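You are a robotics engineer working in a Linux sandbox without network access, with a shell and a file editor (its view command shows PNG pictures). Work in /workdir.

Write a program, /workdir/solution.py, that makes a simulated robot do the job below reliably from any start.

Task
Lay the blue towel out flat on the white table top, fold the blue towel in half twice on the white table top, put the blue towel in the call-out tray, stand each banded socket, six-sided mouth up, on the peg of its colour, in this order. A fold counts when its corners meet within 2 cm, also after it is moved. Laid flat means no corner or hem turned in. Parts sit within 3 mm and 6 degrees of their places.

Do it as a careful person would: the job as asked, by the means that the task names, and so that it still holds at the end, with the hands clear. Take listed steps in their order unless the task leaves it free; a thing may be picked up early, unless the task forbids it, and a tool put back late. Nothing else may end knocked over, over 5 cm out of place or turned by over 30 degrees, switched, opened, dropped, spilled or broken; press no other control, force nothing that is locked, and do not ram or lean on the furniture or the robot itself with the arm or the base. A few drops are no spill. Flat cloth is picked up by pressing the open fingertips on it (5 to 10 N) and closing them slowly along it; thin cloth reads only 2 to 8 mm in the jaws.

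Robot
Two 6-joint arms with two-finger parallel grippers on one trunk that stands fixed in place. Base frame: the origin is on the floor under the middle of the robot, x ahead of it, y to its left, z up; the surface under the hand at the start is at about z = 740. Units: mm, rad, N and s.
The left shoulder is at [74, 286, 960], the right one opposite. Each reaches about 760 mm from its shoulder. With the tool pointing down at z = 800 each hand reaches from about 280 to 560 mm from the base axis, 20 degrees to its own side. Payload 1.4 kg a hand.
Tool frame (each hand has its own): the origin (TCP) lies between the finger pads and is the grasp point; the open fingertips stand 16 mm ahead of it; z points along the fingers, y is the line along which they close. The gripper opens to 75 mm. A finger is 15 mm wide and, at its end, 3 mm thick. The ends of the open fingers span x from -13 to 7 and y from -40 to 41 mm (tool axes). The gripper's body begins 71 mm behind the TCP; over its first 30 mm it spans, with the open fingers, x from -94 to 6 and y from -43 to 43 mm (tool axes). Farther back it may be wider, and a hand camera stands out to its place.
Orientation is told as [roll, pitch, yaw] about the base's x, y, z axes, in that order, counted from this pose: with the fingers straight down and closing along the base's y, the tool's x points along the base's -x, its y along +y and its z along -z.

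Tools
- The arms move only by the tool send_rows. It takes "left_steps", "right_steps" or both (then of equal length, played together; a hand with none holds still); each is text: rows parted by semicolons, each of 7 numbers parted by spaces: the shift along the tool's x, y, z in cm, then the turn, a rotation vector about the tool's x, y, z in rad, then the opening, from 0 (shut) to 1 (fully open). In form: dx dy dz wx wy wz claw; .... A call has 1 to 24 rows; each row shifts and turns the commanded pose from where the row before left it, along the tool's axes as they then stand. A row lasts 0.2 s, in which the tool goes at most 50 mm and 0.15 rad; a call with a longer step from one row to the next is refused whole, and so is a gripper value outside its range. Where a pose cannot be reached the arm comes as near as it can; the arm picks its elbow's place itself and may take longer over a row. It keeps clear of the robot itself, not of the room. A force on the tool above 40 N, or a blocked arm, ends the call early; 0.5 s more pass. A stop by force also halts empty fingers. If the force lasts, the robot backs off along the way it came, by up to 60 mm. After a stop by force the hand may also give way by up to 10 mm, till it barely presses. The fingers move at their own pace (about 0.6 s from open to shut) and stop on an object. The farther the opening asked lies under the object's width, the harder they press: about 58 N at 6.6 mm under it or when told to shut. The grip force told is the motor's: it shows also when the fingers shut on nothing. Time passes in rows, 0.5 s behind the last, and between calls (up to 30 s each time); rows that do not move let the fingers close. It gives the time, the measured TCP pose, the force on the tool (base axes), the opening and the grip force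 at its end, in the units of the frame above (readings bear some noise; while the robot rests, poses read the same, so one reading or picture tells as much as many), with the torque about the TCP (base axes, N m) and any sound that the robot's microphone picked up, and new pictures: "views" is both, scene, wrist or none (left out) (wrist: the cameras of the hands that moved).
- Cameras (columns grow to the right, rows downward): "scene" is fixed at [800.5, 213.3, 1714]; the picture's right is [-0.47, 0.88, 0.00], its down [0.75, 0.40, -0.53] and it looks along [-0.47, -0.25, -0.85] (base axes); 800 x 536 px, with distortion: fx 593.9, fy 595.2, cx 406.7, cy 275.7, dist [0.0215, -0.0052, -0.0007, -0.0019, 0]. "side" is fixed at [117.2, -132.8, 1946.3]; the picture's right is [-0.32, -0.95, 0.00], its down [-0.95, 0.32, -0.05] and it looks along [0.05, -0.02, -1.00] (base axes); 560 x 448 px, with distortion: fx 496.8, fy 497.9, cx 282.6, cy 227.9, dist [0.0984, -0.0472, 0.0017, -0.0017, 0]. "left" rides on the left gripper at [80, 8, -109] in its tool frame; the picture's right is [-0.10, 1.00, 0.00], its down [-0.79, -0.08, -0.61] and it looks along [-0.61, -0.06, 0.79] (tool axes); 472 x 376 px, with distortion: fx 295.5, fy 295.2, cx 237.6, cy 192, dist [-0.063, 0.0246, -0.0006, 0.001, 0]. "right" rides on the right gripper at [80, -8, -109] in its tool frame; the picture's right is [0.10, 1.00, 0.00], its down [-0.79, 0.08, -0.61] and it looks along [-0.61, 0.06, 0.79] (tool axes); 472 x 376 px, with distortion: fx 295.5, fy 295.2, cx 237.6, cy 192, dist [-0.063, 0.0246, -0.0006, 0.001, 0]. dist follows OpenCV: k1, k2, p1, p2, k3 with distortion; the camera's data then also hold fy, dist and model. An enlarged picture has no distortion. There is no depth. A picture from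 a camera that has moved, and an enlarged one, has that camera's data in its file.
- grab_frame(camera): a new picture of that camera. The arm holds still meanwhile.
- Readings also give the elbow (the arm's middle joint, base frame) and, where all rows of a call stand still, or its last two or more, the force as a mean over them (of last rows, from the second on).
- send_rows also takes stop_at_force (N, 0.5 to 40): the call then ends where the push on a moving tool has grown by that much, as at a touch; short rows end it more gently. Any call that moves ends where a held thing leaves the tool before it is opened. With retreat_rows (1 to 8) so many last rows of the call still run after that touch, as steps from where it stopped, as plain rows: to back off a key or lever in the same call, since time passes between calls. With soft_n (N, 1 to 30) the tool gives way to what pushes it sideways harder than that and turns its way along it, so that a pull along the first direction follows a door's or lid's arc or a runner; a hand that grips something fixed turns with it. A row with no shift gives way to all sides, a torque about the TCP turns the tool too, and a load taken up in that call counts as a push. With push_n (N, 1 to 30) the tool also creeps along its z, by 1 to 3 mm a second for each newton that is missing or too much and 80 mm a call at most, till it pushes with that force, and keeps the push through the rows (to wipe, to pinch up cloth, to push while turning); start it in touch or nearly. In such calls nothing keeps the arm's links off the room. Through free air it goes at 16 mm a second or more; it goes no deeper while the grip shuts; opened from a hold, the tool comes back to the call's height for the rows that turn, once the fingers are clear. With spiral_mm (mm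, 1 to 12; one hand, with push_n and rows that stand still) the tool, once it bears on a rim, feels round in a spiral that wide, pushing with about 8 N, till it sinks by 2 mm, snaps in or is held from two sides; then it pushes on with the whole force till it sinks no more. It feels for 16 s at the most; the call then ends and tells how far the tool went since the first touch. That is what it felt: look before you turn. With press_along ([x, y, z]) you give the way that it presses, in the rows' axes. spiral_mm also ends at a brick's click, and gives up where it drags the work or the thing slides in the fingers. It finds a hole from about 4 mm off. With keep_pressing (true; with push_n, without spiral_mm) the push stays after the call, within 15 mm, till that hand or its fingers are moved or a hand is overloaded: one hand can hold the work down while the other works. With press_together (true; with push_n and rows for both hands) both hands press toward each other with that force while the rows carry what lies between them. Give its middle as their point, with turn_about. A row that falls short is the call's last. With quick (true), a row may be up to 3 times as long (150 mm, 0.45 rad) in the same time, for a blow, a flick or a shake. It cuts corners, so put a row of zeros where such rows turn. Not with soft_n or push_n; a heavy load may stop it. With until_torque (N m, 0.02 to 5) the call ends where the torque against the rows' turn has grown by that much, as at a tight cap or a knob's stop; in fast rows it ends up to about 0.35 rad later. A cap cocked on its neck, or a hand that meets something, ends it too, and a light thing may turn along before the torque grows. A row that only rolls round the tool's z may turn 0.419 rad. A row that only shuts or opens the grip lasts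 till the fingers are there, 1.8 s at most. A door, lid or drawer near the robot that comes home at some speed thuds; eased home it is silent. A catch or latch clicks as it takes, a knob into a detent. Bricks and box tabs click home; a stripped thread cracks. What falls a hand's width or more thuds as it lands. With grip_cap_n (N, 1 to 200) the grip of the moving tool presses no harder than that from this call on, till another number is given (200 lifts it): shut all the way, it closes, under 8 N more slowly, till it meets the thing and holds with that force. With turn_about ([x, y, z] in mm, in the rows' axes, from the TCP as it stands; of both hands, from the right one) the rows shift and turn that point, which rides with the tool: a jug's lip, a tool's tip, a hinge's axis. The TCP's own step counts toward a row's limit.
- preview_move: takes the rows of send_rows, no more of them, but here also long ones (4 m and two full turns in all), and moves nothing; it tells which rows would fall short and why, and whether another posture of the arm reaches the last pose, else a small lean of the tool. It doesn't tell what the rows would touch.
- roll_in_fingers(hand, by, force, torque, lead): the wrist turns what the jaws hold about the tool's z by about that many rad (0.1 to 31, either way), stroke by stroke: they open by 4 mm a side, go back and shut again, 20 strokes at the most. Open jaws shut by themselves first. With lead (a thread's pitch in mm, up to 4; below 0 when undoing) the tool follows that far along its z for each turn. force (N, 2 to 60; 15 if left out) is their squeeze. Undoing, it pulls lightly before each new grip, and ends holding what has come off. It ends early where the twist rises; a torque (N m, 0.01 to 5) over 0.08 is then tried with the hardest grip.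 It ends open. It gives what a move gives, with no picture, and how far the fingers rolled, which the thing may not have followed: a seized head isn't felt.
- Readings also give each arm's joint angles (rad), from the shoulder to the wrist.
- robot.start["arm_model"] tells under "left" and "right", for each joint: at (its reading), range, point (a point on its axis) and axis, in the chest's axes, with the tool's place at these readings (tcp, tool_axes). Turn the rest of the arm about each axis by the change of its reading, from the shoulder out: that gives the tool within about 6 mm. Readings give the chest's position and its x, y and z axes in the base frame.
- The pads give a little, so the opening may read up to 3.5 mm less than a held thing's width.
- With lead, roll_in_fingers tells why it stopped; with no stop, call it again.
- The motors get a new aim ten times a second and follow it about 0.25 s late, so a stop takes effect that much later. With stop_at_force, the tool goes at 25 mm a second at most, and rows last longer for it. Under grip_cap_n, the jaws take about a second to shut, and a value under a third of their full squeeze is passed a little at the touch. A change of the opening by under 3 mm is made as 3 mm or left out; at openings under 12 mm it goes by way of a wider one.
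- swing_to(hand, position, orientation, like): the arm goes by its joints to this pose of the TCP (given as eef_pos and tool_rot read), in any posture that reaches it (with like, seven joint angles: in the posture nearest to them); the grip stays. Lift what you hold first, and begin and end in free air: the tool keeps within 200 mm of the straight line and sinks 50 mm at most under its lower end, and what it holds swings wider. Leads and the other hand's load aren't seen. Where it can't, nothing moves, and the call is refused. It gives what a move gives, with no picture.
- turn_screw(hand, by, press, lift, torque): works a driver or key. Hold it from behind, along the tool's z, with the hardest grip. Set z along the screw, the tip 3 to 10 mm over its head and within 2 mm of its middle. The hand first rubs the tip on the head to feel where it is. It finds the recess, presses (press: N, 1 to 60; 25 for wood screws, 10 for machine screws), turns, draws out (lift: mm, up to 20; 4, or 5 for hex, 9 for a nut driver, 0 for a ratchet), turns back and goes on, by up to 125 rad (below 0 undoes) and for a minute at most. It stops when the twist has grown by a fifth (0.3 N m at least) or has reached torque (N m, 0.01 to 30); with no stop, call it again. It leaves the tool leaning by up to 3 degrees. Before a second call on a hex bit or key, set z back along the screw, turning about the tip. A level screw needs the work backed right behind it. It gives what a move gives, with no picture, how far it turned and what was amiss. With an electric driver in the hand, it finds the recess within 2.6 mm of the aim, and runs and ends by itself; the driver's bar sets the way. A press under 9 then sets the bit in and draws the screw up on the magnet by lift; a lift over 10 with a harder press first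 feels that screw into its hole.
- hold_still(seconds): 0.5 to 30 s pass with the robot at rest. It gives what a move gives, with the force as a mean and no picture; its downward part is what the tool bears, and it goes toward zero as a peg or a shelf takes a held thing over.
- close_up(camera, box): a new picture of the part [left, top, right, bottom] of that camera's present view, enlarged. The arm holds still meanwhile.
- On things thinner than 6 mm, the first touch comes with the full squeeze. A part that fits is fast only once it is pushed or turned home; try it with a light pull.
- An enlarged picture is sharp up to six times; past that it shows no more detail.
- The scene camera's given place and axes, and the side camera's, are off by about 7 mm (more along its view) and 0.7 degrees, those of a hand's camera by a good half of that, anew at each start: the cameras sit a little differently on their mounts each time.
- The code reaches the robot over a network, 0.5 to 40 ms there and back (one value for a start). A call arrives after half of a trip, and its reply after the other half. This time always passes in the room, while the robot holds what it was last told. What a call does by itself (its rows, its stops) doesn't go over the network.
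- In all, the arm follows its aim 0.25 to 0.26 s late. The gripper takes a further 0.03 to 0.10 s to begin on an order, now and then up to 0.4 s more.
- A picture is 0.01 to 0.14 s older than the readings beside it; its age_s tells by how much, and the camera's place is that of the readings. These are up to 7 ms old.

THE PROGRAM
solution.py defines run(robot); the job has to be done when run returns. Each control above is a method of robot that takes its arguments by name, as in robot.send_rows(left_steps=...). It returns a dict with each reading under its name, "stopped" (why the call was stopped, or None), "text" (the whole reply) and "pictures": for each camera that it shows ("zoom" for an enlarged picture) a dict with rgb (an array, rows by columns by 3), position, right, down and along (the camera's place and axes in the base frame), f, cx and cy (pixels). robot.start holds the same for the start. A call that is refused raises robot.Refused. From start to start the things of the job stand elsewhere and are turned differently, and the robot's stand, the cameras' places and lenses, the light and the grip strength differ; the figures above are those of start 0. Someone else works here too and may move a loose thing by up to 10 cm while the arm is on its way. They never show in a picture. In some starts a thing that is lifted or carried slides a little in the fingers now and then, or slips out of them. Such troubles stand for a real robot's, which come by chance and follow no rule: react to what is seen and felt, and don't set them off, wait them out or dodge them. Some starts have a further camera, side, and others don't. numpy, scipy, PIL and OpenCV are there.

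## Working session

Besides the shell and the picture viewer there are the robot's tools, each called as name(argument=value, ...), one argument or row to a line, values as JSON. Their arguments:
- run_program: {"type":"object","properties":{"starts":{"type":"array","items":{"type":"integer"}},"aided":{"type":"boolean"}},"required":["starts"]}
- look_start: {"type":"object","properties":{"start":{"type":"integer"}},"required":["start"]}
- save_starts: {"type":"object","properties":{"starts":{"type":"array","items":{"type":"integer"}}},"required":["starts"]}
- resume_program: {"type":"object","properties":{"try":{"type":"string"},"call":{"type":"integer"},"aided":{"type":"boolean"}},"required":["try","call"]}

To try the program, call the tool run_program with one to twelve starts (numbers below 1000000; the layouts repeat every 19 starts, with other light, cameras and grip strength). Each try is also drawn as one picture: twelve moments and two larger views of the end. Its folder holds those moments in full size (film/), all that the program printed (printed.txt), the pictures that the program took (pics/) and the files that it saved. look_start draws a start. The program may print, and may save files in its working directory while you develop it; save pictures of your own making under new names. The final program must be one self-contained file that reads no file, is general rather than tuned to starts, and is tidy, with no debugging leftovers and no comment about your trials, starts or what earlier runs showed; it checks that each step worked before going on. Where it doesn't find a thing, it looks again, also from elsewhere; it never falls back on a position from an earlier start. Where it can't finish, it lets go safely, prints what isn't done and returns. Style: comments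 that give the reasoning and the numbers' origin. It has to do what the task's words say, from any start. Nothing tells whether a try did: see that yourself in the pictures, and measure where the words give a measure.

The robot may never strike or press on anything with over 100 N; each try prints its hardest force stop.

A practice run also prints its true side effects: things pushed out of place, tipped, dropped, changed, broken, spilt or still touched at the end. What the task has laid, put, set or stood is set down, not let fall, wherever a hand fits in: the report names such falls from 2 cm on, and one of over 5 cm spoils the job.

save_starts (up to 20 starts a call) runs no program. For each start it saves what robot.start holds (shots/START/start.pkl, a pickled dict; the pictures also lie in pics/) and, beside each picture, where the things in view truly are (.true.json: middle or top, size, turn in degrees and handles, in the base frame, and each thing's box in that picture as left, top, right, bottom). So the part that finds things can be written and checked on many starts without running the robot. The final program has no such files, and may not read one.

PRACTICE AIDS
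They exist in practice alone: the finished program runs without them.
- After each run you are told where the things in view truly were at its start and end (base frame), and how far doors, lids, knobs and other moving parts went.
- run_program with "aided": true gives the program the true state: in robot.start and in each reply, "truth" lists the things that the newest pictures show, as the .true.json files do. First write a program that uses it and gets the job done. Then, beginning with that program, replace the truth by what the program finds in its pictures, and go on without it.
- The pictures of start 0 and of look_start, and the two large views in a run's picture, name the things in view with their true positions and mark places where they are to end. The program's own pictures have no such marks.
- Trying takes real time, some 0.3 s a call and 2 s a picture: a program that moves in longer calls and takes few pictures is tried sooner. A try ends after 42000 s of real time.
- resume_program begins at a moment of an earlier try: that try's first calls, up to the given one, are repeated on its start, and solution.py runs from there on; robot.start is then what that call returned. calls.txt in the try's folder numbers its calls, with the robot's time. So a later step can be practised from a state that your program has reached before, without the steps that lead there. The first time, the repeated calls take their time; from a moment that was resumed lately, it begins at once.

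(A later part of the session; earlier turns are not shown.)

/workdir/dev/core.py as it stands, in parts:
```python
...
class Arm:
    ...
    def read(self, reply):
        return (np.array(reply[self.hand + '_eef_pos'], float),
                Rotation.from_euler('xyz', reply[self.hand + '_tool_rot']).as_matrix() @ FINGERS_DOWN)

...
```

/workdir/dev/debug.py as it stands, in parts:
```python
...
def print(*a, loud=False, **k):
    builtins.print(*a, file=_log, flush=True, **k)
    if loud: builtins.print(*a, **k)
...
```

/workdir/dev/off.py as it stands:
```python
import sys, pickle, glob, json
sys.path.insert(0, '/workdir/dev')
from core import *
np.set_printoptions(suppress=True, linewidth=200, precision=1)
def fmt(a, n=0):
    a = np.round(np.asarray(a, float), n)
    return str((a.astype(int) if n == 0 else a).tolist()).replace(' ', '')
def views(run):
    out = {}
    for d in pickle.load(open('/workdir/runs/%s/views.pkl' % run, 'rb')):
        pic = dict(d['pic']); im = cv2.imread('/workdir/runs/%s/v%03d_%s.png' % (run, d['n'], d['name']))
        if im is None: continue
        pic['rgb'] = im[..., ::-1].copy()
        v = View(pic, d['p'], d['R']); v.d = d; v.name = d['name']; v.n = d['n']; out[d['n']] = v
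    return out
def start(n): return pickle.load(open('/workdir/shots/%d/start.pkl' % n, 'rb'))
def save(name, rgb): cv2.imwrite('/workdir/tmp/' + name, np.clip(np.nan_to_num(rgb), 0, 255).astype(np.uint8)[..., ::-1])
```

```bash
cd /workdir && cat src/10_geometry.py && cat src/30_rig.py
```

```text
from itertools import islice, product

import cv2
import numpy as np
from scipy import ndimage
from scipy.optimize import least_squares, linear_sum_assignment
from scipy.spatial.transform import Rotation

HANDS = ('left', 'right')
UP = np.array([0.0, 0.0, 1.0])
TABLE_Z = 740.0  # given in the task


# ----------------------------------------------------------------------------------------------
# Geometry and the arms' kinematics
# ----------------------------------------------------------------------------------------------

def rot(v):
    """Rotation matrix of a rotation vector."""
    return cv2.Rodrigues(np.asarray(v, float))[0]


def rotvec(R):
    return Rotation.from_matrix(R).as_rotvec()


def unit(v):
    v = np.asarray(v, float)
    return v / max(np.linalg.norm(v), 1e-9)


def dist(a, b):
    """Distance on the table, heights left aside."""
    return np.hypot(*np.moveaxis(np.asarray(a, float)[..., :2] - np.asarray(b, float)[..., :2], -1, 0))


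def at_height(p, z):
    p = np.asarray(p, float)
    return np.concatenate([p[..., :2], np.broadcast_to(np.asarray(z, float)[..., None], p.shape[:-1] + (1,))], -1)


def heading(v):
    return np.arctan2(v[1], v[0])


def toward(angle):
    return np.array([np.cos(angle), np.sin(angle), 0.0])


def wrap(angle):
    return (angle + np.pi) % (2 * np.pi) - np.pi


FINGERS_DOWN = np.diag([-1.0, 1.0, -1.0])


def aim(yaw, lean=0.0):
    """Tool axes with the fingers leaning from straight down toward `yaw`; the jaws close level."""
    return rot([0, 0, yaw]) @ rot([0, -lean, 0]) @ FINGERS_DOWN


def trailing(R, forward, angle):
    """Tool axes tilted so that the fingers point back against the way that the hand goes."""
    return rot(np.cross(UP, forward) * angle) @ R


# Link lengths and joint ranges as robot.start["arm_model"] gives them. The joints are taken as
# base turn, shoulder, elbow, wrist pitch, wrist yaw and roll.
SHOULDER = {'left': np.array([60.0, 300.0, 960.0]), 'right': np.array([60.0, -300.0, 960.0])}
SHOULDER_OUT, UPPER_ARM, FOREARM, FOREARM_BEND, WRIST = 20.0, 264.0, 252.24, 0.2402, 74.0
WRIST_TO_TCP = np.array([43.6, 0.0, 166.5])
# The elbow is kept 0.25 rad from straight, which costs 4 mm of reach: a stretched arm cannot tell forces.
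JOINT_LOW = np.array([-2.58, -1.535, FOREARM_BEND + 0.25, -1.535, -1.535, -2.059])
JOINT_HIGH = np.array([2.58, 2.059, 3.054, 1.535, 1.535, 2.059])


def chain(hand, q):
    """Places of shoulder, elbow, wrist pitch, wrist yaw and TCP, and the tool's axes."""
    R = rot([0, 0, q[0]])
    points = [SHOULDER[hand] + R[:, 0] * SHOULDER_OUT]
    for length, pitch in ((UPPER_ARM, q[1]), (FOREARM, q[1] + q[2] - FOREARM_BEND), (WRIST, q[1] + q[2] + q[3])):
        points.append(points[-1] + length * (np.sin(pitch) * R[:, 0] + np.cos(pitch) * UP))
    R = R @ rot([0, q[1] + q[2] + q[3], 0]) @ rot([-q[4], 0, 0]) @ rot([0, 0, q[5]])
    return np.array(points + [points[-1] + R @ WRIST_TO_TCP]), R


def joints_for(hand, p, R):
    """Closed-form inverse of chain(), elbow up. Out of reach, the elbow comes out past its stop."""
    w = p - R @ WRIST_TO_TCP - SHOULDER[hand]
    turn = heading(w)
    out, side, z = toward(turn), toward(turn + np.pi / 2), R[:, 2]
    pitch = np.arctan2(z @ out, z[2]) % (2 * np.pi)
    r, h = w @ out - SHOULDER_OUT - WRIST * np.sin(pitch), w[2] - WRIST * np.cos(pitch)
    c = (r * r + h * h - UPPER_ARM ** 2 - FOREARM ** 2) / (2 * UPPER_ARM * FOREARM)
    bend = np.arccos(max(c, -1.0)) if c <= 1 else 1 - c
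    shoulder = np.arctan2(r, h) - np.arctan2(FOREARM * np.sin(bend), UPPER_ARM + FOREARM * np.cos(bend))
    x0 = out * np.cos(pitch) - UP * np.sin(pitch)
    return np.array([turn, shoulder, bend + FOREARM_BEND, pitch - shoulder - bend - FOREARM_BEND,
                     np.arcsin(np.clip(z @ side, -1, 1)), np.arctan2(R[:, 0] @ np.cross(z, x0), R[:, 0] @ x0)])


class Arm:
    """Converts between what the motors read and where the hand truly is.

    The task says that the two differ by millimetres and 2 to 6 degrees. That is modelled by a zero
    error of each joint, sag of the three pitch joints in step with the hand's lever about them,
    a shift of the whole arm and an error of the camera's mount. `error` holds these 18 numbers.
    """
    SPREAD = np.r_[0.02, 0.02, 0.02, 0.05, 0.05, 0.05,  # joint zeros, rad
                   0.02, 0.02, 0.02,                    # sag, rad per metre of lever
                   2.0, 2.0, 2.0,                       # shift, mm
                   3.0, 3.0, 4.0, 0.006, 0.006, 0.006]  # mount: "a good half" of 7 mm and 0.7 degrees
    USUAL = np.r_[np.zeros(6), 0.02, 0.02, 0.02, np.zeros(9)]

    def __init__(self, hand, start):
        self.hand = hand
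        self.error = self.USUAL.copy()
        p, R = self.read(start)
        view = View(start['pictures'][hand])
        self.mount = R.T @ (view.p - p), R.T @ view.R

    def read(self, reply):
        return (np.array(reply[self.hand + '_eef_pos'], float),
                Rotation.from_euler('xyz', reply[self.hand + '_tool_rot']).as_matrix() @ FINGERS_DOWN)

    def joint_error(self, q, error):
        points, _ = chain(self.hand, q)
        levers = (points[4] - points[:3]) @ toward(q[0]) / 1000
        return error[:6] + np.r_[0, error[6:9] * levers, 0, 0]

    def true_pose(self, q, error=None):
        error = self.error if error is None else error
        points, R = chain(self.hand, q + self.joint_error(q, error))
        return points[4] + error[9:12], R

    def motor_joints(self, p, R):
        q = joints_for(self.hand, p - self.error[9:12], R)
        return q - self.joint_error(q - self.error[:6], self.error)

    def room(self, p, R):
        """How far (rad) the nearest joint stays from its stop; below zero the pose is out of reach."""
        q = self.motor_joints(p, R)
        return min((q - JOINT_LOW).min(), (JOINT_HIGH - q).min())

    def camera_in_tool(self, error=None):
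        error = self.error if error is None else error
        return self.mount[0] + error[12:15], rot(error[15:18]) @ self.mount[1]

    def camera_pose(self, q, error=None):
        p, R = self.true_pose(q, error)
        place, axes = self.camera_in_tool(error)
        return p + R @ place, R @ axes


# ----------------------------------------------------------------------------------------------
# Moving and looking, in the true frame
# ----------------------------------------------------------------------------------------------

class GiveUp(Exception):
    """The job cannot be carried on; the text says why."""


FULL_OPENING = 75.0
FINGER_END = np.array([-3.0, 0.0, 16.0])  # middle of the fingers' ends in the tool frame (task)
FINGER_APEX = np.array([[6.0, -39.3, 16.0], [6.0, 39.3, 16.0]])  # the open fingers' corners nearest the camera
ROWS_PER_CALL = 24
ROW_TURN = 0.12  # rad a row, under the 0.15 allowed
CHEST = np.array([[-130.0, -430.0, 800.0], [165.0, 430.0, 860.0]])  # the plate that bears the arms, from pictures
# Points on the gripper's body (task), on the wrist behind it and on the camera's case, in the tool frame.
HAND_HULL = np.array([(x, y, z) for xs, ys, zs in (((-94, -44, 6), (-43, 0, 43), (-71, -101)), ((-85, 0), (-40, 40), (-140, -200)),
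                                                   ((66, 97), (-24, 24), (-97, -125))) for x in xs for y in ys for z in zs], float)
OPEN_FINGERS = np.array([(-3, way * y, z) for way in (-1, 1) for y, z in ((41, 16), (46, -10), (50, -35))], float)
FINGER_BASES = np.array([(x, y, -65) for x in (-88, -40, 0) for y in (-38, 38)], float)  # with the jaws shut, from pictures
JAW_SLIDES = np.array([(x, y, z) for x in (-60, 0) for y in (-70, 70) for z in (-60, -100)], float)  # with the jaws open


def chest_gap(points):
    return np.linalg.norm(np.maximum(np.maximum(CHEST[0] - points, points - CHEST[1]), 0), axis=-1)


def yaw_of(R):
    return heading(np.cross(R[:, 1], UP))


def hull(tip, R, points=HAND_HULL):
    return tip + (points - FINGER_END) @ R.T


def pose_between(a, b, share):
    return a[0] + share * (b[0] - a[0]), a[1] @ rot(share * rotvec(a[1].T @ b[1]))


def row_share(a, b):
    """How much of a row's 50 mm and 0.15 rad a step takes."""
    return max(np.linalg.norm(b[0] - a[0]) / 49, np.linalg.norm(rotvec(a[1].T @ b[1])) / 0.147)


class Rig:
    """The robot with calibrated poses. A hand's pose is (place of the fingers' end, tool axes)."""

    def __init__(self, robot):
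        self.robot = robot
        self.reply = robot.start
        self.arms = {hand: Arm(hand, robot.start) for hand in HANDS}
        self.fixed = {name: View(picture) for name, picture in robot.start['pictures'].items() if name not in HANDS}
        self.lenses = {name: View(picture) for name, picture in robot.start['pictures'].items()}
        self.jaws = {hand: FULL_OPENING for hand in HANDS}
        self.ground = lambda points: TABLE_Z  # height of what stands under the points, once that is known
        self.at_rest = True

    def call(self, control, **arguments):
        reply = getattr(self.robot, control)(**arguments)
        if 'left_eef_pos' in reply:
            self.reply = reply
        return reply

    def joints(self, hand):
        return joints_for(hand, *self.arms[hand].read(self.reply))

    def pose(self, hand):
        p, R = self.arms[hand].true_pose(self.joints(hand))
        return p + R @ FINGER_END, R

    def tip(self, hand):
        return self.pose(hand)[0]

    def axes(self, hand):
        return self.pose(hand)[1]

    def opening(self, hand):
        return self.reply[hand + '_opening']

    def joints_at(self, hand, tip, R):
        return self.arms[hand].motor_joints(tip - R @ FINGER_END, R)

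    def room(self, hand, tip, R, opening=FULL_OPENING):
        """How freely the hand takes the pose: rad to a joint's stop, with 100 mm to chest or table counted as 1."""
        joints = self.arms[hand].room(tip - R @ FINGER_END, R)
        if joints < 0:
            return joints
        points = hull(tip, R)
        mast = dist(tip - 257 * R[:, 2], [0, 0]) - 130  # the wrist must stay off the post between the shoulders
        shoulder = min(dist(part[part[:, 2] < 1050], SHOULDER[hand]).min(initial=200) - least  # and the hand off its arm's foot
                       for part, least in ((points, 70), (hull(tip, R, JAW_SLIDES), 97)))
        low = np.vstack([points, hull(tip, R, FINGER_BASES + np.sign(FINGER_BASES) * [0, opening / 2, 0])])
        gap = min(chest_gap(np.vstack([points, hull(tip, R, OPEN_FINGERS)])).min(), (low[:, 2] - self.ground(low)).min(), mast, shoulder)
        return min(joints, gap / 100)

    def body(self, hand, tip, R):
        """Points all along the arm and round the hand."""
        points, _ = chain(hand, self.joints_at(hand, tip, R))
        return np.vstack([np.linspace(a, b, 5) for a, b in zip(points, points[1:])] + [hull(tip, R)])

    def arm_gap(self, poses):
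        """Between the two arms. Under some 45 mm the robot holds them back, and does not tell."""
        left, right = (self.body(hand, *(poses.get(hand) or self.pose(hand))) for hand in HANDS)
        return np.linalg.norm(left[:, None] - right, axis=-1).min()

    def leg(self, hand, begin, end, count):
        """Motor joints along a straight line, or along an even joint move if the line leaves the reach."""
        parts = np.arange(1, count + 1) / count
        line = np.array([self.joints_at(hand, *pose_between(begin, end, share)) for share in parts])
        first = self.joints_at(hand, *begin)
        jumps = np.abs(np.diff(np.vstack([first, line]), axis=0)).max()
        if (line > JOINT_LOW).all() and (line < JOINT_HIGH).all() and jumps < 0.5:
            return line
        return first + parts[:, None] * (np.clip(line[-1], JOINT_LOW + 0.02, JOINT_HIGH - 0.02) - first)

    def move(self, paths, speed=200.0, rest=0, **options):
        """Leads the hands through their poses together, at `speed` mm a second at most.

        Each move starts from the measured pose, so what the soft joints fell short of before is
        made good. Returns the last reply; its "stopped" tells if the move ended early.
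        """
        paths = {hand: [self.pose(hand)] + [self.within_reach(hand, *pose, margin=0.0) for pose in path] for hand, path in paths.items()}
        poses = {hand: [self.arms[hand].read(self.reply)] for hand in paths}
        for k in range(1, max(map(len, paths.values()))):
            ends = {hand: (path[min(k - 1, len(path) - 1)], path[min(k, len(path) - 1)]) for hand, path in paths.items()}
            count, over = 1, max(max(np.linalg.norm(b[0] - a[0]) / (0.2 * speed),
                                     np.linalg.norm(rotvec(a[1].T @ b[1])) / ROW_TURN) for a, b in ends.values())
            for _ in range(4):  # where the joints lead, the hand goes farther than the straight line
                count = int(np.clip(np.ceil(count * over), 1, 100))
                legs = {hand: [(points[4], R) for points, R in (chain(hand, q) for q in self.leg(hand, *ends[hand], count))]
                        for hand in paths}
                over = max(row_share(a, b) for hand in paths for a, b in zip(poses[hand][-1:] + legs[hand], legs[hand]))
                if over <= 1:
                    break
            for step in range(count):
                parts = int(np.ceil(max(row_share(poses[hand][-1], legs[hand][step]) for hand in paths) + 1e-6))
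                for hand in paths:
                    poses[hand] += [pose_between(poses[hand][-1], legs[hand][step], (part + 1) / parts) for part in range(parts)]
        rows = {hand: [np.r_[a[1].T @ (b[0] - a[0]) / 10, rotvec(a[1].T @ b[1]), self.jaws[hand] / FULL_OPENING]
                       for a, b in zip(chain_, chain_[1:] + chain_[-1:] * rest)] for hand, chain_ in poses.items()}
        return self.send(rows, **options)

    def send(self, rows, **options):
        count, self.at_rest = len(next(iter(rows.values()))), False
        for first in range(0, count, ROWS_PER_CALL):
            steps = {hand + '_steps': ';'.join(' '.join('%.5f' % v for v in (*row[:6], np.clip(row[6], 0, 1)))
                                                for row in part[first:first + ROWS_PER_CALL])
                     for hand, part in rows.items()}
            reply = self.call('send_rows', **steps, **options)
            if reply['stopped']:
                break
        return reply

    def go(self, hand, tip, R=None, **options):
        return self.move({hand: [(np.asarray(tip, float), self.axes(hand) if R is None else R)]}, **options)

    def shift(self, hands, by, **options):
        hands = [hands] if isinstance(hands, str) else hands
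        return self.move({hand: [(self.tip(hand) + by, self.axes(hand))] for hand in hands}, **options)

    def set_jaws(self, hands, openings, **options):
        """One row for each opening (mm) while the hands stand still."""
        hands = [hands] if isinstance(hands, str) else hands
        self.jaws.update({hand: openings[-1] for hand in hands})
        return self.send({hand: [np.r_[np.zeros(6), o / FULL_OPENING] for o in openings] for hand in hands}, **options)

    def camera_pose(self, name):
        if name in HANDS:
            return self.arms[name].camera_pose(self.joints(name))
        return self.fixed[name].p, self.fixed[name].R

    def steady(self, name):
        """A picture is older than the readings, so a hand's camera must be at rest for its pose to be known."""
        if name in HANDS and not self.at_rest:
            self.call('hold_still', seconds=0.5)
            self.at_rest = True

    def look(self, name):
        self.steady(name)
        picture = self.call('grab_frame', camera=name)['pictures'][name]
        return View(picture, *self.camera_pose(name))

    def outlook(self, name):
        """The camera's present pose and lens, without taking a picture."""
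        return View(self.lenses[name].picture, *self.camera_pose(name))

    def look_at(self, name, points):
        """An enlarged picture that just holds the points, as far as the camera covers them."""
        self.steady(name)
        whole = self.outlook(name)
        uv = np.clip(whole.pixels(points).reshape(-1, 2), 0, whole.size)
        share = np.clip((np.ptp(uv, axis=0) / whole.size).max(), 1 / 6, 1)  # sharp up to six times (task)
        half = share * whole.size / 2
        middle = np.clip((uv.min(0) + uv.max(0)) / 2, half, whole.size - half)
        box = [int(v) for v in np.r_[middle - half, middle + half]]
        picture = self.call('close_up', camera=name, box=box)['pictures']['zoom']
        return View(picture, *self.camera_pose(name))

    def parked(self, hand):
        """Swung out to its own side, a hand hides nothing of the table from the fixed cameras."""
        yaw = 1.6 if hand == 'left' else -1.6
        return at_height(SHOULDER[hand] + 260 * toward(yaw), 950), aim(yaw)

    def park(self, hands=HANDS):
        """Parks the hands together, and one by one if they stop each other."""
        for group in [hands] + [[hand] for hand in hands] * 2:
            away = [hand for hand in group if np.linalg.norm(self.tip(hand) - self.parked(hand)[0]) > 30]
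            if away:
                self.jaws.update({hand: FULL_OPENING for hand in away})
                self.move({hand: self.way_to(hand, *self.parked(hand)) for hand in away}, speed=240)

    def way_to(self, hand, tip, R, over=TABLE_Z + 130):
        """Poses that rise, travel and sink. The default height clears even the crumpled towel.

        The travel keeps on an arc round the shoulder, as a straight line could cut the chest.
        """
        now, R0 = self.pose(hand)
        way = []
        if now[2] < over - 15:
            way.append(self.within_reach(hand, at_height(now, over), R0))
        a, b = now - SHOULDER[hand], tip - SHOULDER[hand]
        if abs(wrap(heading(b) - heading(a))) > 0.9:
            q = (self.joints_at(hand, *(way[-1] if way else (now, R0)))
                 + self.joints_at(hand, *self.within_reach(hand, at_height(tip, max(over, tip[2])), R))) / 2
            p, middle = self.arms[hand].true_pose(q)
            p = p + middle @ FINGER_END
            way.append(self.within_reach(hand, at_height(p, max(p[2], over)), middle))
        if tip[2] < over - 15:
            way.append(self.within_reach(hand, at_height(tip, over), R))
        return way + [(tip, R)]

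    def within_reach(self, hand, tip, R, margin=0.08):
        """The pose itself, or one with the fingers leaning outward, then raised, then drawn in, as little as needed."""
        outward = unit(at_height(tip - SHOULDER[hand], 0))
        for short in (0, 25, 50, 100):
            for rise in range(0, 100, 12):
                for lean in np.arange(0, 1.5, 0.05):
                    pose = tip + rise * UP - short * outward, rot(np.cross(outward, UP) * lean) @ R
                    if self.room(hand, *pose, self.jaws[hand]) > margin:
                        return pose
        return tip, R

    def reached(self, hand, tip):
        return np.linalg.norm(self.tip(hand) - tip) < 15  # the soft joints rest up to a centimetre off (task)

    def clear_of_fingers(self, hand, view, points):
        """Which points the hand's camera sees past its open fingers."""
        place, axes = self.arms[hand].camera_in_tool()
        sight = (points - view.p) @ view.R @ axes.T
        # Where the sight lines pass the fingers' face that is turned to the camera.
        _, y, z = np.moveaxis(place + sight * ((FINGER_APEX[0, 0] - place[0]) / np.minimum(sight[..., :1], -1e-3)), -1, 0)
        return view.shows(points) & ((z > 24) | ((np.abs(y) < 32) & (z > -30)))

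    def carry_poses(self, hand, points, yaw):
        """Poses through the points with one yaw, as near to the wanted one as the arm allows."""
        best = (np.inf, None)
        for turn in sorted(np.arange(-3.0, 3.1, 0.2), key=abs):
            poses = [self.within_reach(hand, point, aim(yaw + turn)) for point in points]
            miss = max(np.linalg.norm(pose[0] - point) + 1000 * (self.room(hand, *pose) < 0.05) for pose, point in zip(poses, points))
            best = min(best, (miss + 25 * abs(turn), poses), key=lambda choice: choice[0])
            if best[0] <= 25 * abs(turn) + 5:
                break
        return best[1]

    def least_lean(self, hand, points, yaw):
        """The least lean with which level jaws reach all the points, or None."""
        for lean in list(np.arange(0, 0.85, 0.05)) + [-0.1, -0.2, -0.3]:
            if all(self.room(hand, point, aim(yaw, lean)) > 0.06 for point in points):
                return lean
        return None
```

```bash
cd /workdir && ls runs | tail -30 | tr '\n' ' '; echo; sed -n 40,100p runs/078_start5/log.txt | cut -c1-210
```

```text
079_start7 080_start7 081_start10 082_start7 083_start10 084_start7 085_start10 086_start7 087_start10 088_start7 089_start7 090_start7 091_start7 092_start7 093_start7 094_start7 095_start7 096_start7 097_start7 098_start7 099_start7 100_start7 101_start7 102_start7 103_start7 104_start7 105_start16 106_start11 107_start16 108_start11 
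  #75 t148 r3 l [266,-59,1045] F[-1,2,0] o75.0 g0 
  #78 t151 r7 l [278,-123,1100] F[-2,2,-2] o75.0 g0 
  #81 t154 r6 l [103,-212,1099] F[0,4,-1] o75.0 g0 
LAY outward False
  #84 t161 r24 l [208,478,955] F[-1,-3,-2] o75.0 g0 
  #85 t163 r5 l [53,557,948] F[0,-4,-2] o75.0 g0 
  #86 t193 r24 r [20,-300,1351] F[-2,0,2] o3.2 g8 
  #87 t198 r24 r [326,-261,1060] F[1,0,2] o3.2 g8 
  #88 t202 r24 r [293,-263,1002] F[2,-1,1] o3.2 g8 
  #89 t202 r24 r [293,-263,1002] F[1,-1,1] o3.2 g8 
  #90 t203 r24 r [293,-263,1001] F[1,-2,2] o3.2 g8 
  #91 t208 r24 r [361,-223,748] F[2,0,2] o3.7 g10 stopped in row 20 (right hand): the force on the tool passed its limit at 149 N (the readings are from after t
  #92 t209 r2 r [360,-222,749] F[0,0,5] o48.1 g0 
  #93 t210 r3 r [354,-224,796] F[0,-1,-3] o48.3 g0 
  #94 t214 r18 r [54,-560,949] F[0,4,-2] o75.0 g0 
survey at 96 2
     towel [[417,-265,772],[333,-248,741],[440,-247,741],[398,-188,743]] 0.13 top 822.0 apart ['72', '107']
flat? short by [299,152,322,140] area 0.135 blunt [25,20,19,14]
  #97 t220 r24 r [329,-384,891] F[4,0,-1] o75.0 g0 
  #98 t224 r15 r [396,-169,805] F[-2,-1,1] o75.0 g0 
  #101 t226 r1 r [410,-179,784] F[-4,-2,2] o48.1 g0 
  #102 t227 r3 r [414,-178,756] F[-1,0,3] o48.1 g0 
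  #103 t228 r1 r [415,-179,750] F[1,3,6] o47.8 g0 
  #104 t230 r8 r [415,-180,749] F[-3,0,11] o47.8 g0 
  #105 t234 r10 r [419,-182,747] F[0,1,8] o4.6 g50 
  #106 t235 r2 r [410,-181,758] F[4,2,-3] o4.6 g51 
  #107 t240 r24 r [372,-228,1238] F[0,0,0] o4.4 g50 
  #108 t244 r17 r [380,-252,1496] F[-1,-2,-5] o4.4 g50 
  #109 t250 r24 l [288,12,1029] F[-1,3,-3] o75.0 g0 
  #110 t251 r3 l [265,-59,1045] F[-1,2,0] o75.0 g0 
  #113 t254 r7 l [279,-129,1102] F[-2,2,-1] o75.0 g0 
  #116 t257 r6 l [100,-216,1100] F[0,2,-1] o75.0 g0 
LAY outward False
  #119 t264 r24 l [207,479,957] F[2,3,2] o75.0 g0 
  #120 t266 r5 l [49,561,950] F[1,-4,-2] o75.0 g0 
  #121 t300 r24 r [30,-301,1340] F[0,0,2] o4.4 g50 
  #122 t306 r24 r [325,-259,1041] F[1,-1,3] o4.4 g50 
  #123 t310 r24 r [282,-261,976] F[1,-1,2] o4.4 g50 
  #124 t310 r24 r [282,-261,976] F[0,1,-1] o4.4 g50 
  #125 t311 r24 r [282,-261,977] F[2,0,-2] o4.4 g50 
  #126 t316 r24 r [369,-220,757] F[2,0,3] o4.4 g50 stopped in row 20 (right hand): the force on the tool passed its limit at 53 N (the readings are from after th
  #127 t317 r2 r [365,-222,755] F[0,-1,2] o48.1 g0 
  #128 t318 r3 r [359,-223,800] F[1,1,-2] o48.1 g0 
  #129 t322 r18 r [54,-560,949] F[1,4,-3] o75.0 g0 
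survey at 131 2
     towel [[350,-151,741],[425,-214,741],[432,-206,772],[447,-184,741]] 0.14 top 815.0 apart ['37', '103']
flat? short by [301,167,287,149] area 0.138 blunt [21,27,16,14]
  #132 t329 r24 r [367,-322,887] F[-5,1,-1] o75.0 g0 
  #133 t331 r9 r [414,-205,806] F[0,0,1] o75.0 g0 
  #136 t333 r1 r [407,-199,784] F[0,0,2] o48.1 g0 
  #137 t334 r3 r [408,-201,756] F[-1,-1,7] o48.1 g0 
  #138 t335 r1 r [407,-203,749] F[-3,-2,7] o48.1 g0 
  #139 t337 r8 r [407,-203,748] F[1,-1,10] o48.1 g0 
  #140 t341 r11 r [410,-203,750] F[0,0,11] o8.1 g50 
  #141 t342 r1 r [408,-200,761] F[1,0,-2] o6.4 g42 
  #142 t347 r24 r [380,-247,1238] F[2,0,0] o5.8 g39 
  #143 t350 r10 r [375,-255,1499] F[0,2,4] o5.8 g39 
  #144 t355 r24 l [291,11,1030] F[-4,3,-3] o75.0 g0 
  #145 t356 r3 l [267,-60,1045] F[0,3,0] o75.0 g0 
  #148 t360 r7 l [278,-125,1100] F[1,-1,-1] o75.0 g0 
  #151 t363 r6 l [103,-214,1100] F[0,3,0] o75.0 g0 
```

```bash
cd /workdir && cat src/45_table.py && cat dev/lay2.py && cat dev/c2.py && cat dev/p36.py && cat dev/q.py
```

```text
# ----------------------------------------------------------------------------------------------
# The room on the table
# ----------------------------------------------------------------------------------------------

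SOCKET_BERTH = 65.0  # between a socket's middle and the cloth, as the hanging towel swings and flares
LONGEST_RUN = 410.0  # the towel's width, and some 110 mm over which it is drawn smooth


class TableEdge:
    """The table's front edge: the one long line before the tray that all views put in the same place."""

    def __init__(self, rail, views):
        """`views` have their poses in the rail's frame."""
        across, along = np.arange(-380.0, -80), np.arange(-420.0, 200, 8)
        best = (-1.0, 0.0, 0.0)
        for slant in np.arange(-0.2, 0.201, 0.01):  # the tray may stand some 10 degrees askew
            points = at_height(np.stack(np.broadcast_arrays(across + slant * along[:, None], along[:, None]), -1), TABLE_Z - RAIL_Z)
            votes = 0
            for view in views:
                light = np.log(20 + view.sample(points).mean(-1))
                slope = np.abs(ndimage.gaussian_filter1d(light, 1.5, order=1, axis=1))
                line = np.nan_to_num(np.minimum(slope, 0.015)).mean(0)
                votes = votes + ndimage.maximum_filter1d(line - ndimage.median_filter(line, 31), 5)
            votes = votes * (np.abs(across - across.mean()) < 130)  # the filters fail at the ends
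            best = max(best, (votes.max(), across[votes.argmax()], slant))
        self.point = rail.place([best[1], 0, 0])
        self.inward = rail.R @ unit([1, -best[2], 0])

    def depth(self, points):
        return (np.asarray(points, float) - self.point) @ self.inward


class Lane:
    """Where the towel is laid out: from its near left corner, `out` runs away from the robot and
    `side` to the right. The left hand holds the left end, the right hand the right end."""

    def __init__(self, rail, edge, sockets):
        x, y, yaw = (a.reshape(-1, 1) for a in np.meshgrid(np.arange(195.0, 400, 10), np.arange(-450.0, 450, 10),
                                                           np.arange(-0.6, 0.61, 0.05)))
        origin = np.c_[x, y, 0 * x + CLOTH_Z]
        out, side = np.c_[np.cos(yaw), np.sin(yaw), 0 * x], np.c_[np.sin(yaw), -np.cos(yaw), 0 * x]
        near_left, far_left = origin, origin + TOWEL_SHORT * out
        near_right, far_right = near_left + TOWEL_DIAGONAL * side, far_left + TOWEL_DIAGONAL * side
        corners = np.array([near_left, far_left, near_right, far_right])
        beside = np.abs(rail.local(corners)[..., 1]).min(0) - TRAY_Y
        one_side = np.ptp(np.sign(rail.local(corners)[..., 1]), axis=0) == 0
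        # The gripper's body needs 30 mm before the chest; the hem between the hands needs none.
        passing = origin + side * np.clip((CHEST[0, 1] - y) / side[:, 1:2], 0, TOWEL_DIAGONAL)
        fits = one_side & (beside > 45) & (edge.depth(corners).min(0) > 30) & (passing[:, 0] > CHEST[1, 0])
        # Held up, the towel may meet the table as far out as the tray and the left arm's 725 mm allow.
        runs = np.arange(TOWEL_SHORT, LONGEST_RUN, 5)[:, None, None]
        depths = TOWEL_SHORT + 5 * np.cumprod((rail.tray_gap(origin + runs * out) > 25)
                                              & (dist(origin + runs * out + 15 * side, SHOULDER['left']) < 725), 0).sum(0)
        # The near corners are pinched, which takes 100 mm more of the reach than letting go does.
        strain = np.max([dist(near_left, SHOULDER['left']) + 100, dist(far_left, SHOULDER['left']),
                         dist(near_right, SHOULDER['right']) + 60, dist(far_right, SHOULDER['right']), dist(far_left, SHOULDER['right'])], 0)
        cost = np.maximum(strain, 560) + 0.1 * strain - depths + 60 * np.abs(yaw[:, 0]) + 1e4 * ~fits
        for socket in sockets:  # one that stands in the way has to be moved first
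            cost = cost + 8 * (self.gap_of(socket - origin, out, side) < SOCKET_BERTH)
        best = cost.argmin()
        if not fits[best]:
            raise GiveUp('there is no room on the table to lay the towel out')
        self.origin, self.out, self.side, self.depth = origin[best], out[best], side[best], depths[best]

    @staticmethod
    def gap_of(offset, out, side):
        u, v = (offset * out).sum(-1), (offset * side).sum(-1)
        return np.hypot(u - np.clip(u, 0, TOWEL_SHORT), v - np.clip(v, 0, TOWEL_DIAGONAL))

    def gap(self, points):
        return self.gap_of(points - self.origin, self.out, self.side)

    def place(self, out, side, height=0.0):
        return self.origin + out * self.out + side * self.side + height * UP


"""which true corners the hands hold at each span"""
import sys, glob, re, numpy as np
for d in sorted(glob.glob('/workdir/runs/%s_start*' % sys.argv[1]), key=lambda d: int(d.split('start')[1])):
    L = open(d + '/log.txt').read().split('\n'); tip = {}; out = []; n = 0
    for i, l in enumerate(L):
        m = re.match(r'  #(\d+) ', l)
        if m:
            n = m.group(1)
            for h, p in re.findall(r'([lr]) (\[[-\d,]+\]) F', l): tip[h] = np.array(eval(p))
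        if l.startswith('span') and 'towel' in L[i + 1]:
            c = np.array(eval(L[i + 1].split()[1])); s = ''
            for h in 'lr':
                D = np.linalg.norm(c - tip[h], axis=1); s += '%s%d:%.0f ' % (h, D.argmin(), D.min())
            out.append('#%s %s%s' % (n, s, l.split()[1][:3]))
        if l.startswith('LAY'): out.append('|' if l.split()[2] not in ('None', 'False') else 'X|')
    print(d.split('start')[1] + ':', ' '.join(out))
"""c2.py cols size half RUN:n ... : crops round the towel"""
from off import *
cols, size, half = map(int, sys.argv[1:4]); out = []; cache = {}
for a in sys.argv[4:]:
    run, n = a.split(':'); V = cache.setdefault(run, None) or views(run); cache[run] = V; v = V[int(n)]
    b = blueness(v) > 0.2; lab, k = ndimage.label(b); c = v.d['corners']
    u = v.pixels(c.mean(0)) if c is not None else v.size / 2
    sizes = np.bincount(lab.ravel()); cand = [j for j in range(1, k + 1) if sizes[j] > 1500]
    j = min(cand, key=lambda j: np.abs(np.argwhere(lab == j)[:, ::-1] - u).sum(1).min()); P = np.argwhere(lab == j)[:, ::-1]
    m = (P.min(0) + P.max(0)) / 2; h = np.ptp(P, axis=0).max() / 2 * half / 100; s = size / 2 / h
    im = cv2.warpAffine(v.rgb, np.array([[s, 0, size / 2 - s * m[0]], [0, s, size * .4 - s * m[1]]]), (size, int(size * .8)), flags=cv2.INTER_CUBIC)
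    cv2.putText(im, a, (5, 15), 0, .5, (255, 255, 0), 1); out.append(im)
while len(out) % cols: out.append(out[0] * 0)
save('a.png', np.vstack([np.hstack(out[k:k + cols]) for k in range(0, len(out), cols)]))
# from a resumed moment: carry on with the job from state Q['done']
@guarded
def run(robot):
    rig, shop, q = restore(robot)
    t = Towel(shop); t.middle = shop.lane.place(100, TOWEL_LONG / 2)
    steps = t.fold_lengthwise, t.fold_across, t.put_in_tray
    if 'along' in q: t.along = toward(np.radians(q['along']))
    outline = t.survey()[0]
    for done in range(q['done'], q.get('last', 3)):
        made = steps[done](outline)
        t.put_down(); outline = t.survey()[0]
        print('STEP', done, made, loud=True); metrics('state%d' % (done + made), t); snap(t, 'end%d' % done)
        ok = [lambda: t.is_folded(outline, TOWEL_LONG), lambda: t.is_folded(outline, PACKET_LONG), lambda: t.is_in_tray(outline)][done]()
        print('ok', ok, loud=True)
        if not made: break
"""q.py RUN CALL "k=v,..." ... : queue experiments"""
import sys, pickle, time
for i, a in enumerate(sys.argv[3:] or ['']):
    pickle.dump(dict(run=sys.argv[1], call=int(sys.argv[2]), **eval('dict(%s)' % a)), open('/workdir/tmp/queue/%.3f_%d.pkl' % (time.time(), i), 'wb'))
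```

```bash
cd /workdir && cat > dev/lay3.py <<'EOF'
"""per lay attempt: time, kind, result"""
import sys, glob, re, numpy as np
for d in sorted(glob.glob('/workdir/runs/%s_start*' % sys.argv[1]), key=lambda d: int(d.split('start')[1])):
    if len(sys.argv) > 2 and d.split('start')[1] not in sys.argv[2:]: continue
    L = open(d + '/log.txt').read().split('\n'); t = 0; kind = '-'; print('==', d.split('start')[1])
    for i, l in enumerate(L):
        m = re.match(r'  #(\d+) t(\d+)', l)
        if m: n, t = m.groups()
        if l.startswith('LAY'): kind = l.split()[1][:3] + ('X' if l.split()[2] in ('None', 'False') else ' ' + l.split()[2][:3])
        if l.startswith('RES'): print('  ', l[:60]); kind = 'res'
        if l.startswith('flat?') and 'towel' in L[i - 1]:
            w = L[i - 1].split(); c = np.array(eval(w[1])); a = l.split()
            if float(a[5]) > 0.85: print('  #%s t%s %s' % (L[i - 2].split()[2], t, kind), a[3], a[5], a[7], 'open', w[2], 'top', w[4][:3], 'z', c[:, 2] - 740)
            else: print('  #%s t%s %s' % (L[i - 2].split()[2], t, kind), a[5])
            kind = 'wipe'
EOF
cd dev && python3 lay3.py 078 | cut -c1-120 | head -190
```

```text
== 0
  #85 t155 - 0.202
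  #148 t270 out 361 0.573
  #175 t329 out 368 0.677
  #201 t387 inw 393 0.835
  #225 t439 out 400 0.629
  #252 t488 inw 382 [18,47,0,3] 0.897 [9,5,2,5] open 0.9 top 769 z [ 1 13  1 11]
  #270 t518 wipe [7,41,3,4] 0.928 [10,1,2,7] open 0.93 top 769 z [ 1 13  4 11]
  #298 t577 inw 390 [-1,21,0,1] 0.954 [9,2,2,4] open 0.94 top 758 z [ 1 12  1 11]
  #316 t607 wipe [-1,19,1,8] 0.942 [7,2,2,4] open 0.94 top 757 z [ 1 12  1 11]
  #395 t739 out 376 0.629
  #423 t798 inw 395 [3,50,5,7] 0.897 [4,5,2,2] open 0.9 top 759 z [ 1 10  1 10]
  #441 t826 wipe [0,10,2,1] 0.988 [4,1,2,2] open 0.99 top 754 z [ 1 10  1 10]
  #467 t876 inw 393 [-3,33,1,0] 0.956 [6,7,3,2] open 0.96 top 760 z [ 1 11  1 10]
  #485 t904 wipe [-3,8,3,0] 0.995 [5,1,2,2] open 1.0 top 751 z [ 1 10  1 10]
   RES flat   t904 #485 open 1.0 d01 292 d23 285 d03 428 d12 43
   RES state0 t940 #507 open 0.95 d01 250 d23 291 d03 434 d12 4
  #509 t940 res [-2,3,-1,34] 0.953 [6,1,2,5] open 0.95 top 769 z [ 1 10  1 10]
  #533 t983 out 399 0.614
  #561 t1052 inw 401 [-1,25,-2,1] 0.964 [1,5,4,3] open 0.97 top 758 z [ 1  1 12  1]
  #579 t1081 wipe [-2,0,1,0] 1.008 [0,3,4,2] open 1.0 top 752 z [ 1  1 12  1]
   RES flat   t1081 #579 open 1.0 d01 295 d23 287 d03 436 d12 4
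   RES state1 t1136 #604 open 0.51 d01 7 d23 9 d03 437 d12 433 
   RES state2 t1214 #637 open 0.29 d01 22 d23 44 d03 12 d12 37 
  #645 t1223 res 0.285
  #703 t1339 out 398 0.490
   RES end t1444 cpu 101 wall 3125
== 1
  #88 t158 - 0.212
  #166 t304 out 373 0.569
  #193 t356 out 429 0.411
  #262 t469 outX 0.436
  #326 t596 out 373 0.288
  #408 t726 outX 0.527
  #453 t806 outX 0.540
  #518 t935 out 381 0.637
  #546 t1010 inw 399 [4,31,-1,54] 0.857 [1,1,3,6] open 0.86 top 760 z [2 8 1 1]
  #570 t1053 out 392 0.622
  #598 t1116 inw 394 [-3,2,-1,1] 1.008 [1,4,3,1] open 1.0 top 748 z [1 1 3 5]
   RES flat   t1116 #598 open 1.0 d01 294 d23 296 d03 430 d12 4
   RES state1 t1157 #623 open 0.51 d01 5 d23 11 d03 434 d12 438
   RES state2 t1240 #657 open 0.26 d01 21 d23 12 d03 20 d12 7 d
   RES state3 t1282 #683 open 0.26 d01 17 d23 16 d03 17 d12 9 d
   RES end t1377 cpu 170 wall 3196
== 2
  #186 t333 - 0.170
  #223 t415 outX 0.339
  #289 t543 out 392 0.646
  #315 t596 inw 394 [1,49,0,6] 0.920 [2,5,3,3] open 0.93 top 760 z [1 1 1 1]
  #333 t628 wipe [-3,5,2,1] 1.000 [1,5,3,3] open 1.0 top 747 z [1 1 1 3]
   RES flat   t628 #333 open 1.0 d01 294 d23 292 d03 436 d12 42
   RES state1 t680 #358 open 0.5 d01 3 d23 9 d03 437 d12 431 d0
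   RES state2 t779 #391 open 0.26 d01 8 d23 18 d03 6 d12 16 d02
   RES state3 t824 #417 open 0.26 d01 14 d23 10 d03 9 d12 11 d0
   RES end t1098 cpu 238 wall 2223
== 3
  #60 t83 - 0.197
  #129 t236 out 379 0.526
  #188 t333 outX 0.390
  #194 t343 outX 0.391
  #243 t432 outX 0.414
  #284 t508 outX 0.348
  #363 t647 out 386 0.548
  #467 t830 out 392 0.646
  #492 t891 inw 382 0.847
  #518 t941 out 389 0.517
  #594 t1077 out 401 0.386
  #668 t1219 out 392 0.514
  #748 t1355 out 381 0.536
   RES end t1472 cpu 133 wall 3612
== 4
  #69 t128 - 0.176
  #170 t331 outX 0.287
  #269 t513 outX 0.363
  #282 t538 outX 0.363
  #330 t633 outX 0.401
  #395 t764 out 381 0.421
  #467 t908 out 352 0.559
  #495 t983 out 464 0.322
  #559 t1112 out 352 0.657
  #587 t1173 inw 400 [4,21,1,4] 0.924 [1,8,3,19] open 0.92 top 771 z [1 4 1 1]
  #613 t1222 out 392 0.554
  #639 t1272 outX 0.313
   RES end t1416 cpu 96 wall 3382
== 5
  #60 t86 - 0.169
  #96 t214 outX 0.135
  #131 t322 outX 0.138
  #179 t443 outX 0.325
  #189 t450 outX 0.325
  #199 t458 outX 0.325
  #209 t465 outX 0.325
  #219 t473 outX 0.325
  #229 t480 outX 0.325
  #239 t488 outX 0.325
  #249 t496 outX 0.325
  #259 t503 outX 0.325
  #269 t511 outX 0.325
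  #279 t518 outX 0.325
  #289 t526 outX 0.325
  #299 t533 outX 0.325
  #309 t540 outX 0.325
  #319 t548 outX 0.325
  #329 t555 outX 0.325
  #339 t562 outX 0.325
  #349 t570 outX 0.325
  #359 t577 outX 0.325
  #369 t584 outX 0.325
  #379 t591 outX 0.325
  #389 t598 outX 0.325
  #399 t606 outX 0.325
  #409 t613 outX 0.325
  #419 t621 outX 0.325
  #429 t628 outX 0.325
  #439 t635 outX 0.325
  #449 t643 outX 0.325
  #459 t650 outX 0.325
  #469 t657 outX 0.325
  #479 t664 outX 0.325
  #489 t672 outX 0.325
  #499 t680 outX 0.325
  #509 t687 outX 0.325
  #519 t695 outX 0.325
  #529 t702 outX 0.325
  #539 t709 outX 0.325
  #549 t717 outX 0.325
  #559 t725 outX 0.325
  #569 t732 outX 0.325
  #579 t740 outX 0.325
  #589 t747 outX 0.325
  #599 t754 outX 0.325
  #609 t762 outX 0.325
  #619 t769 outX 0.325
  #629 t776 outX 0.325
  #639 t784 outX 0.325
  #649 t791 outX 0.325
  #659 t798 outX 0.325
  #669 t806 outX 0.325
  #679 t813 outX 0.325
  #689 t820 outX 0.325
  #699 t828 outX 0.325
  #709 t835 outX 0.325
  #719 t843 outX 0.325
  #729 t851 outX 0.325
  #739 t859 outX 0.325
  #749 t866 outX 0.325
  #759 t874 outX 0.325
  #769 t881 outX 0.325
  #779 t888 outX 0.325
  #789 t896 outX 0.325
  #799 t903 outX 0.325
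  #809 t911 outX 0.325
  #819 t918 outX 0.325
  #829 t926 outX 0.325
  #839 t933 outX 0.325
  #849 t941 outX 0.325
  #859 t948 outX 0.325
  #869 t956 outX 0.325
  #879 t963 outX 0.325
  #889 t970 outX 0.325
  #899 t978 outX 0.325
  #909 t985 outX 0.325
  #919 t992 outX 0.325
  #929 t1000 outX 0.325
  #939 t1007 outX 0.325
  #949 t1015 outX 0.325
  #959 t1022 outX 0.325
  #969 t1030 outX 0.325
  #979 t1037 outX 0.325
  #989 t1044 outX 0.325
  #999 t1051 outX 0.325
  #1009 t1059 outX 0.325
  #1019 t1066 outX 0.325
  #1029 t1074 outX 0.325
  #1039 t1081 outX 0.325
  #1049 t1089 outX 0.325
  #1059 t1096 outX 0.325
  #1069 t1104 outX 0.325
  #1079 t1111 outX 0.325
  #1089 t1119 outX 0.325
  #1099 t1126 outX 0.325
  #1109 t1134 outX 0.325
  #1119 t1141 outX 0.325
  #1129 t1149 outX 0.325
  #1139 t1156 outX 0.325
  #1149 t1164 outX 0.325
  #1159 t1171 outX 0.325
  #1169 t1179 outX 0.325
  #1179 t1186 outX 0.325
  #1189 t1194 outX 0.325
```

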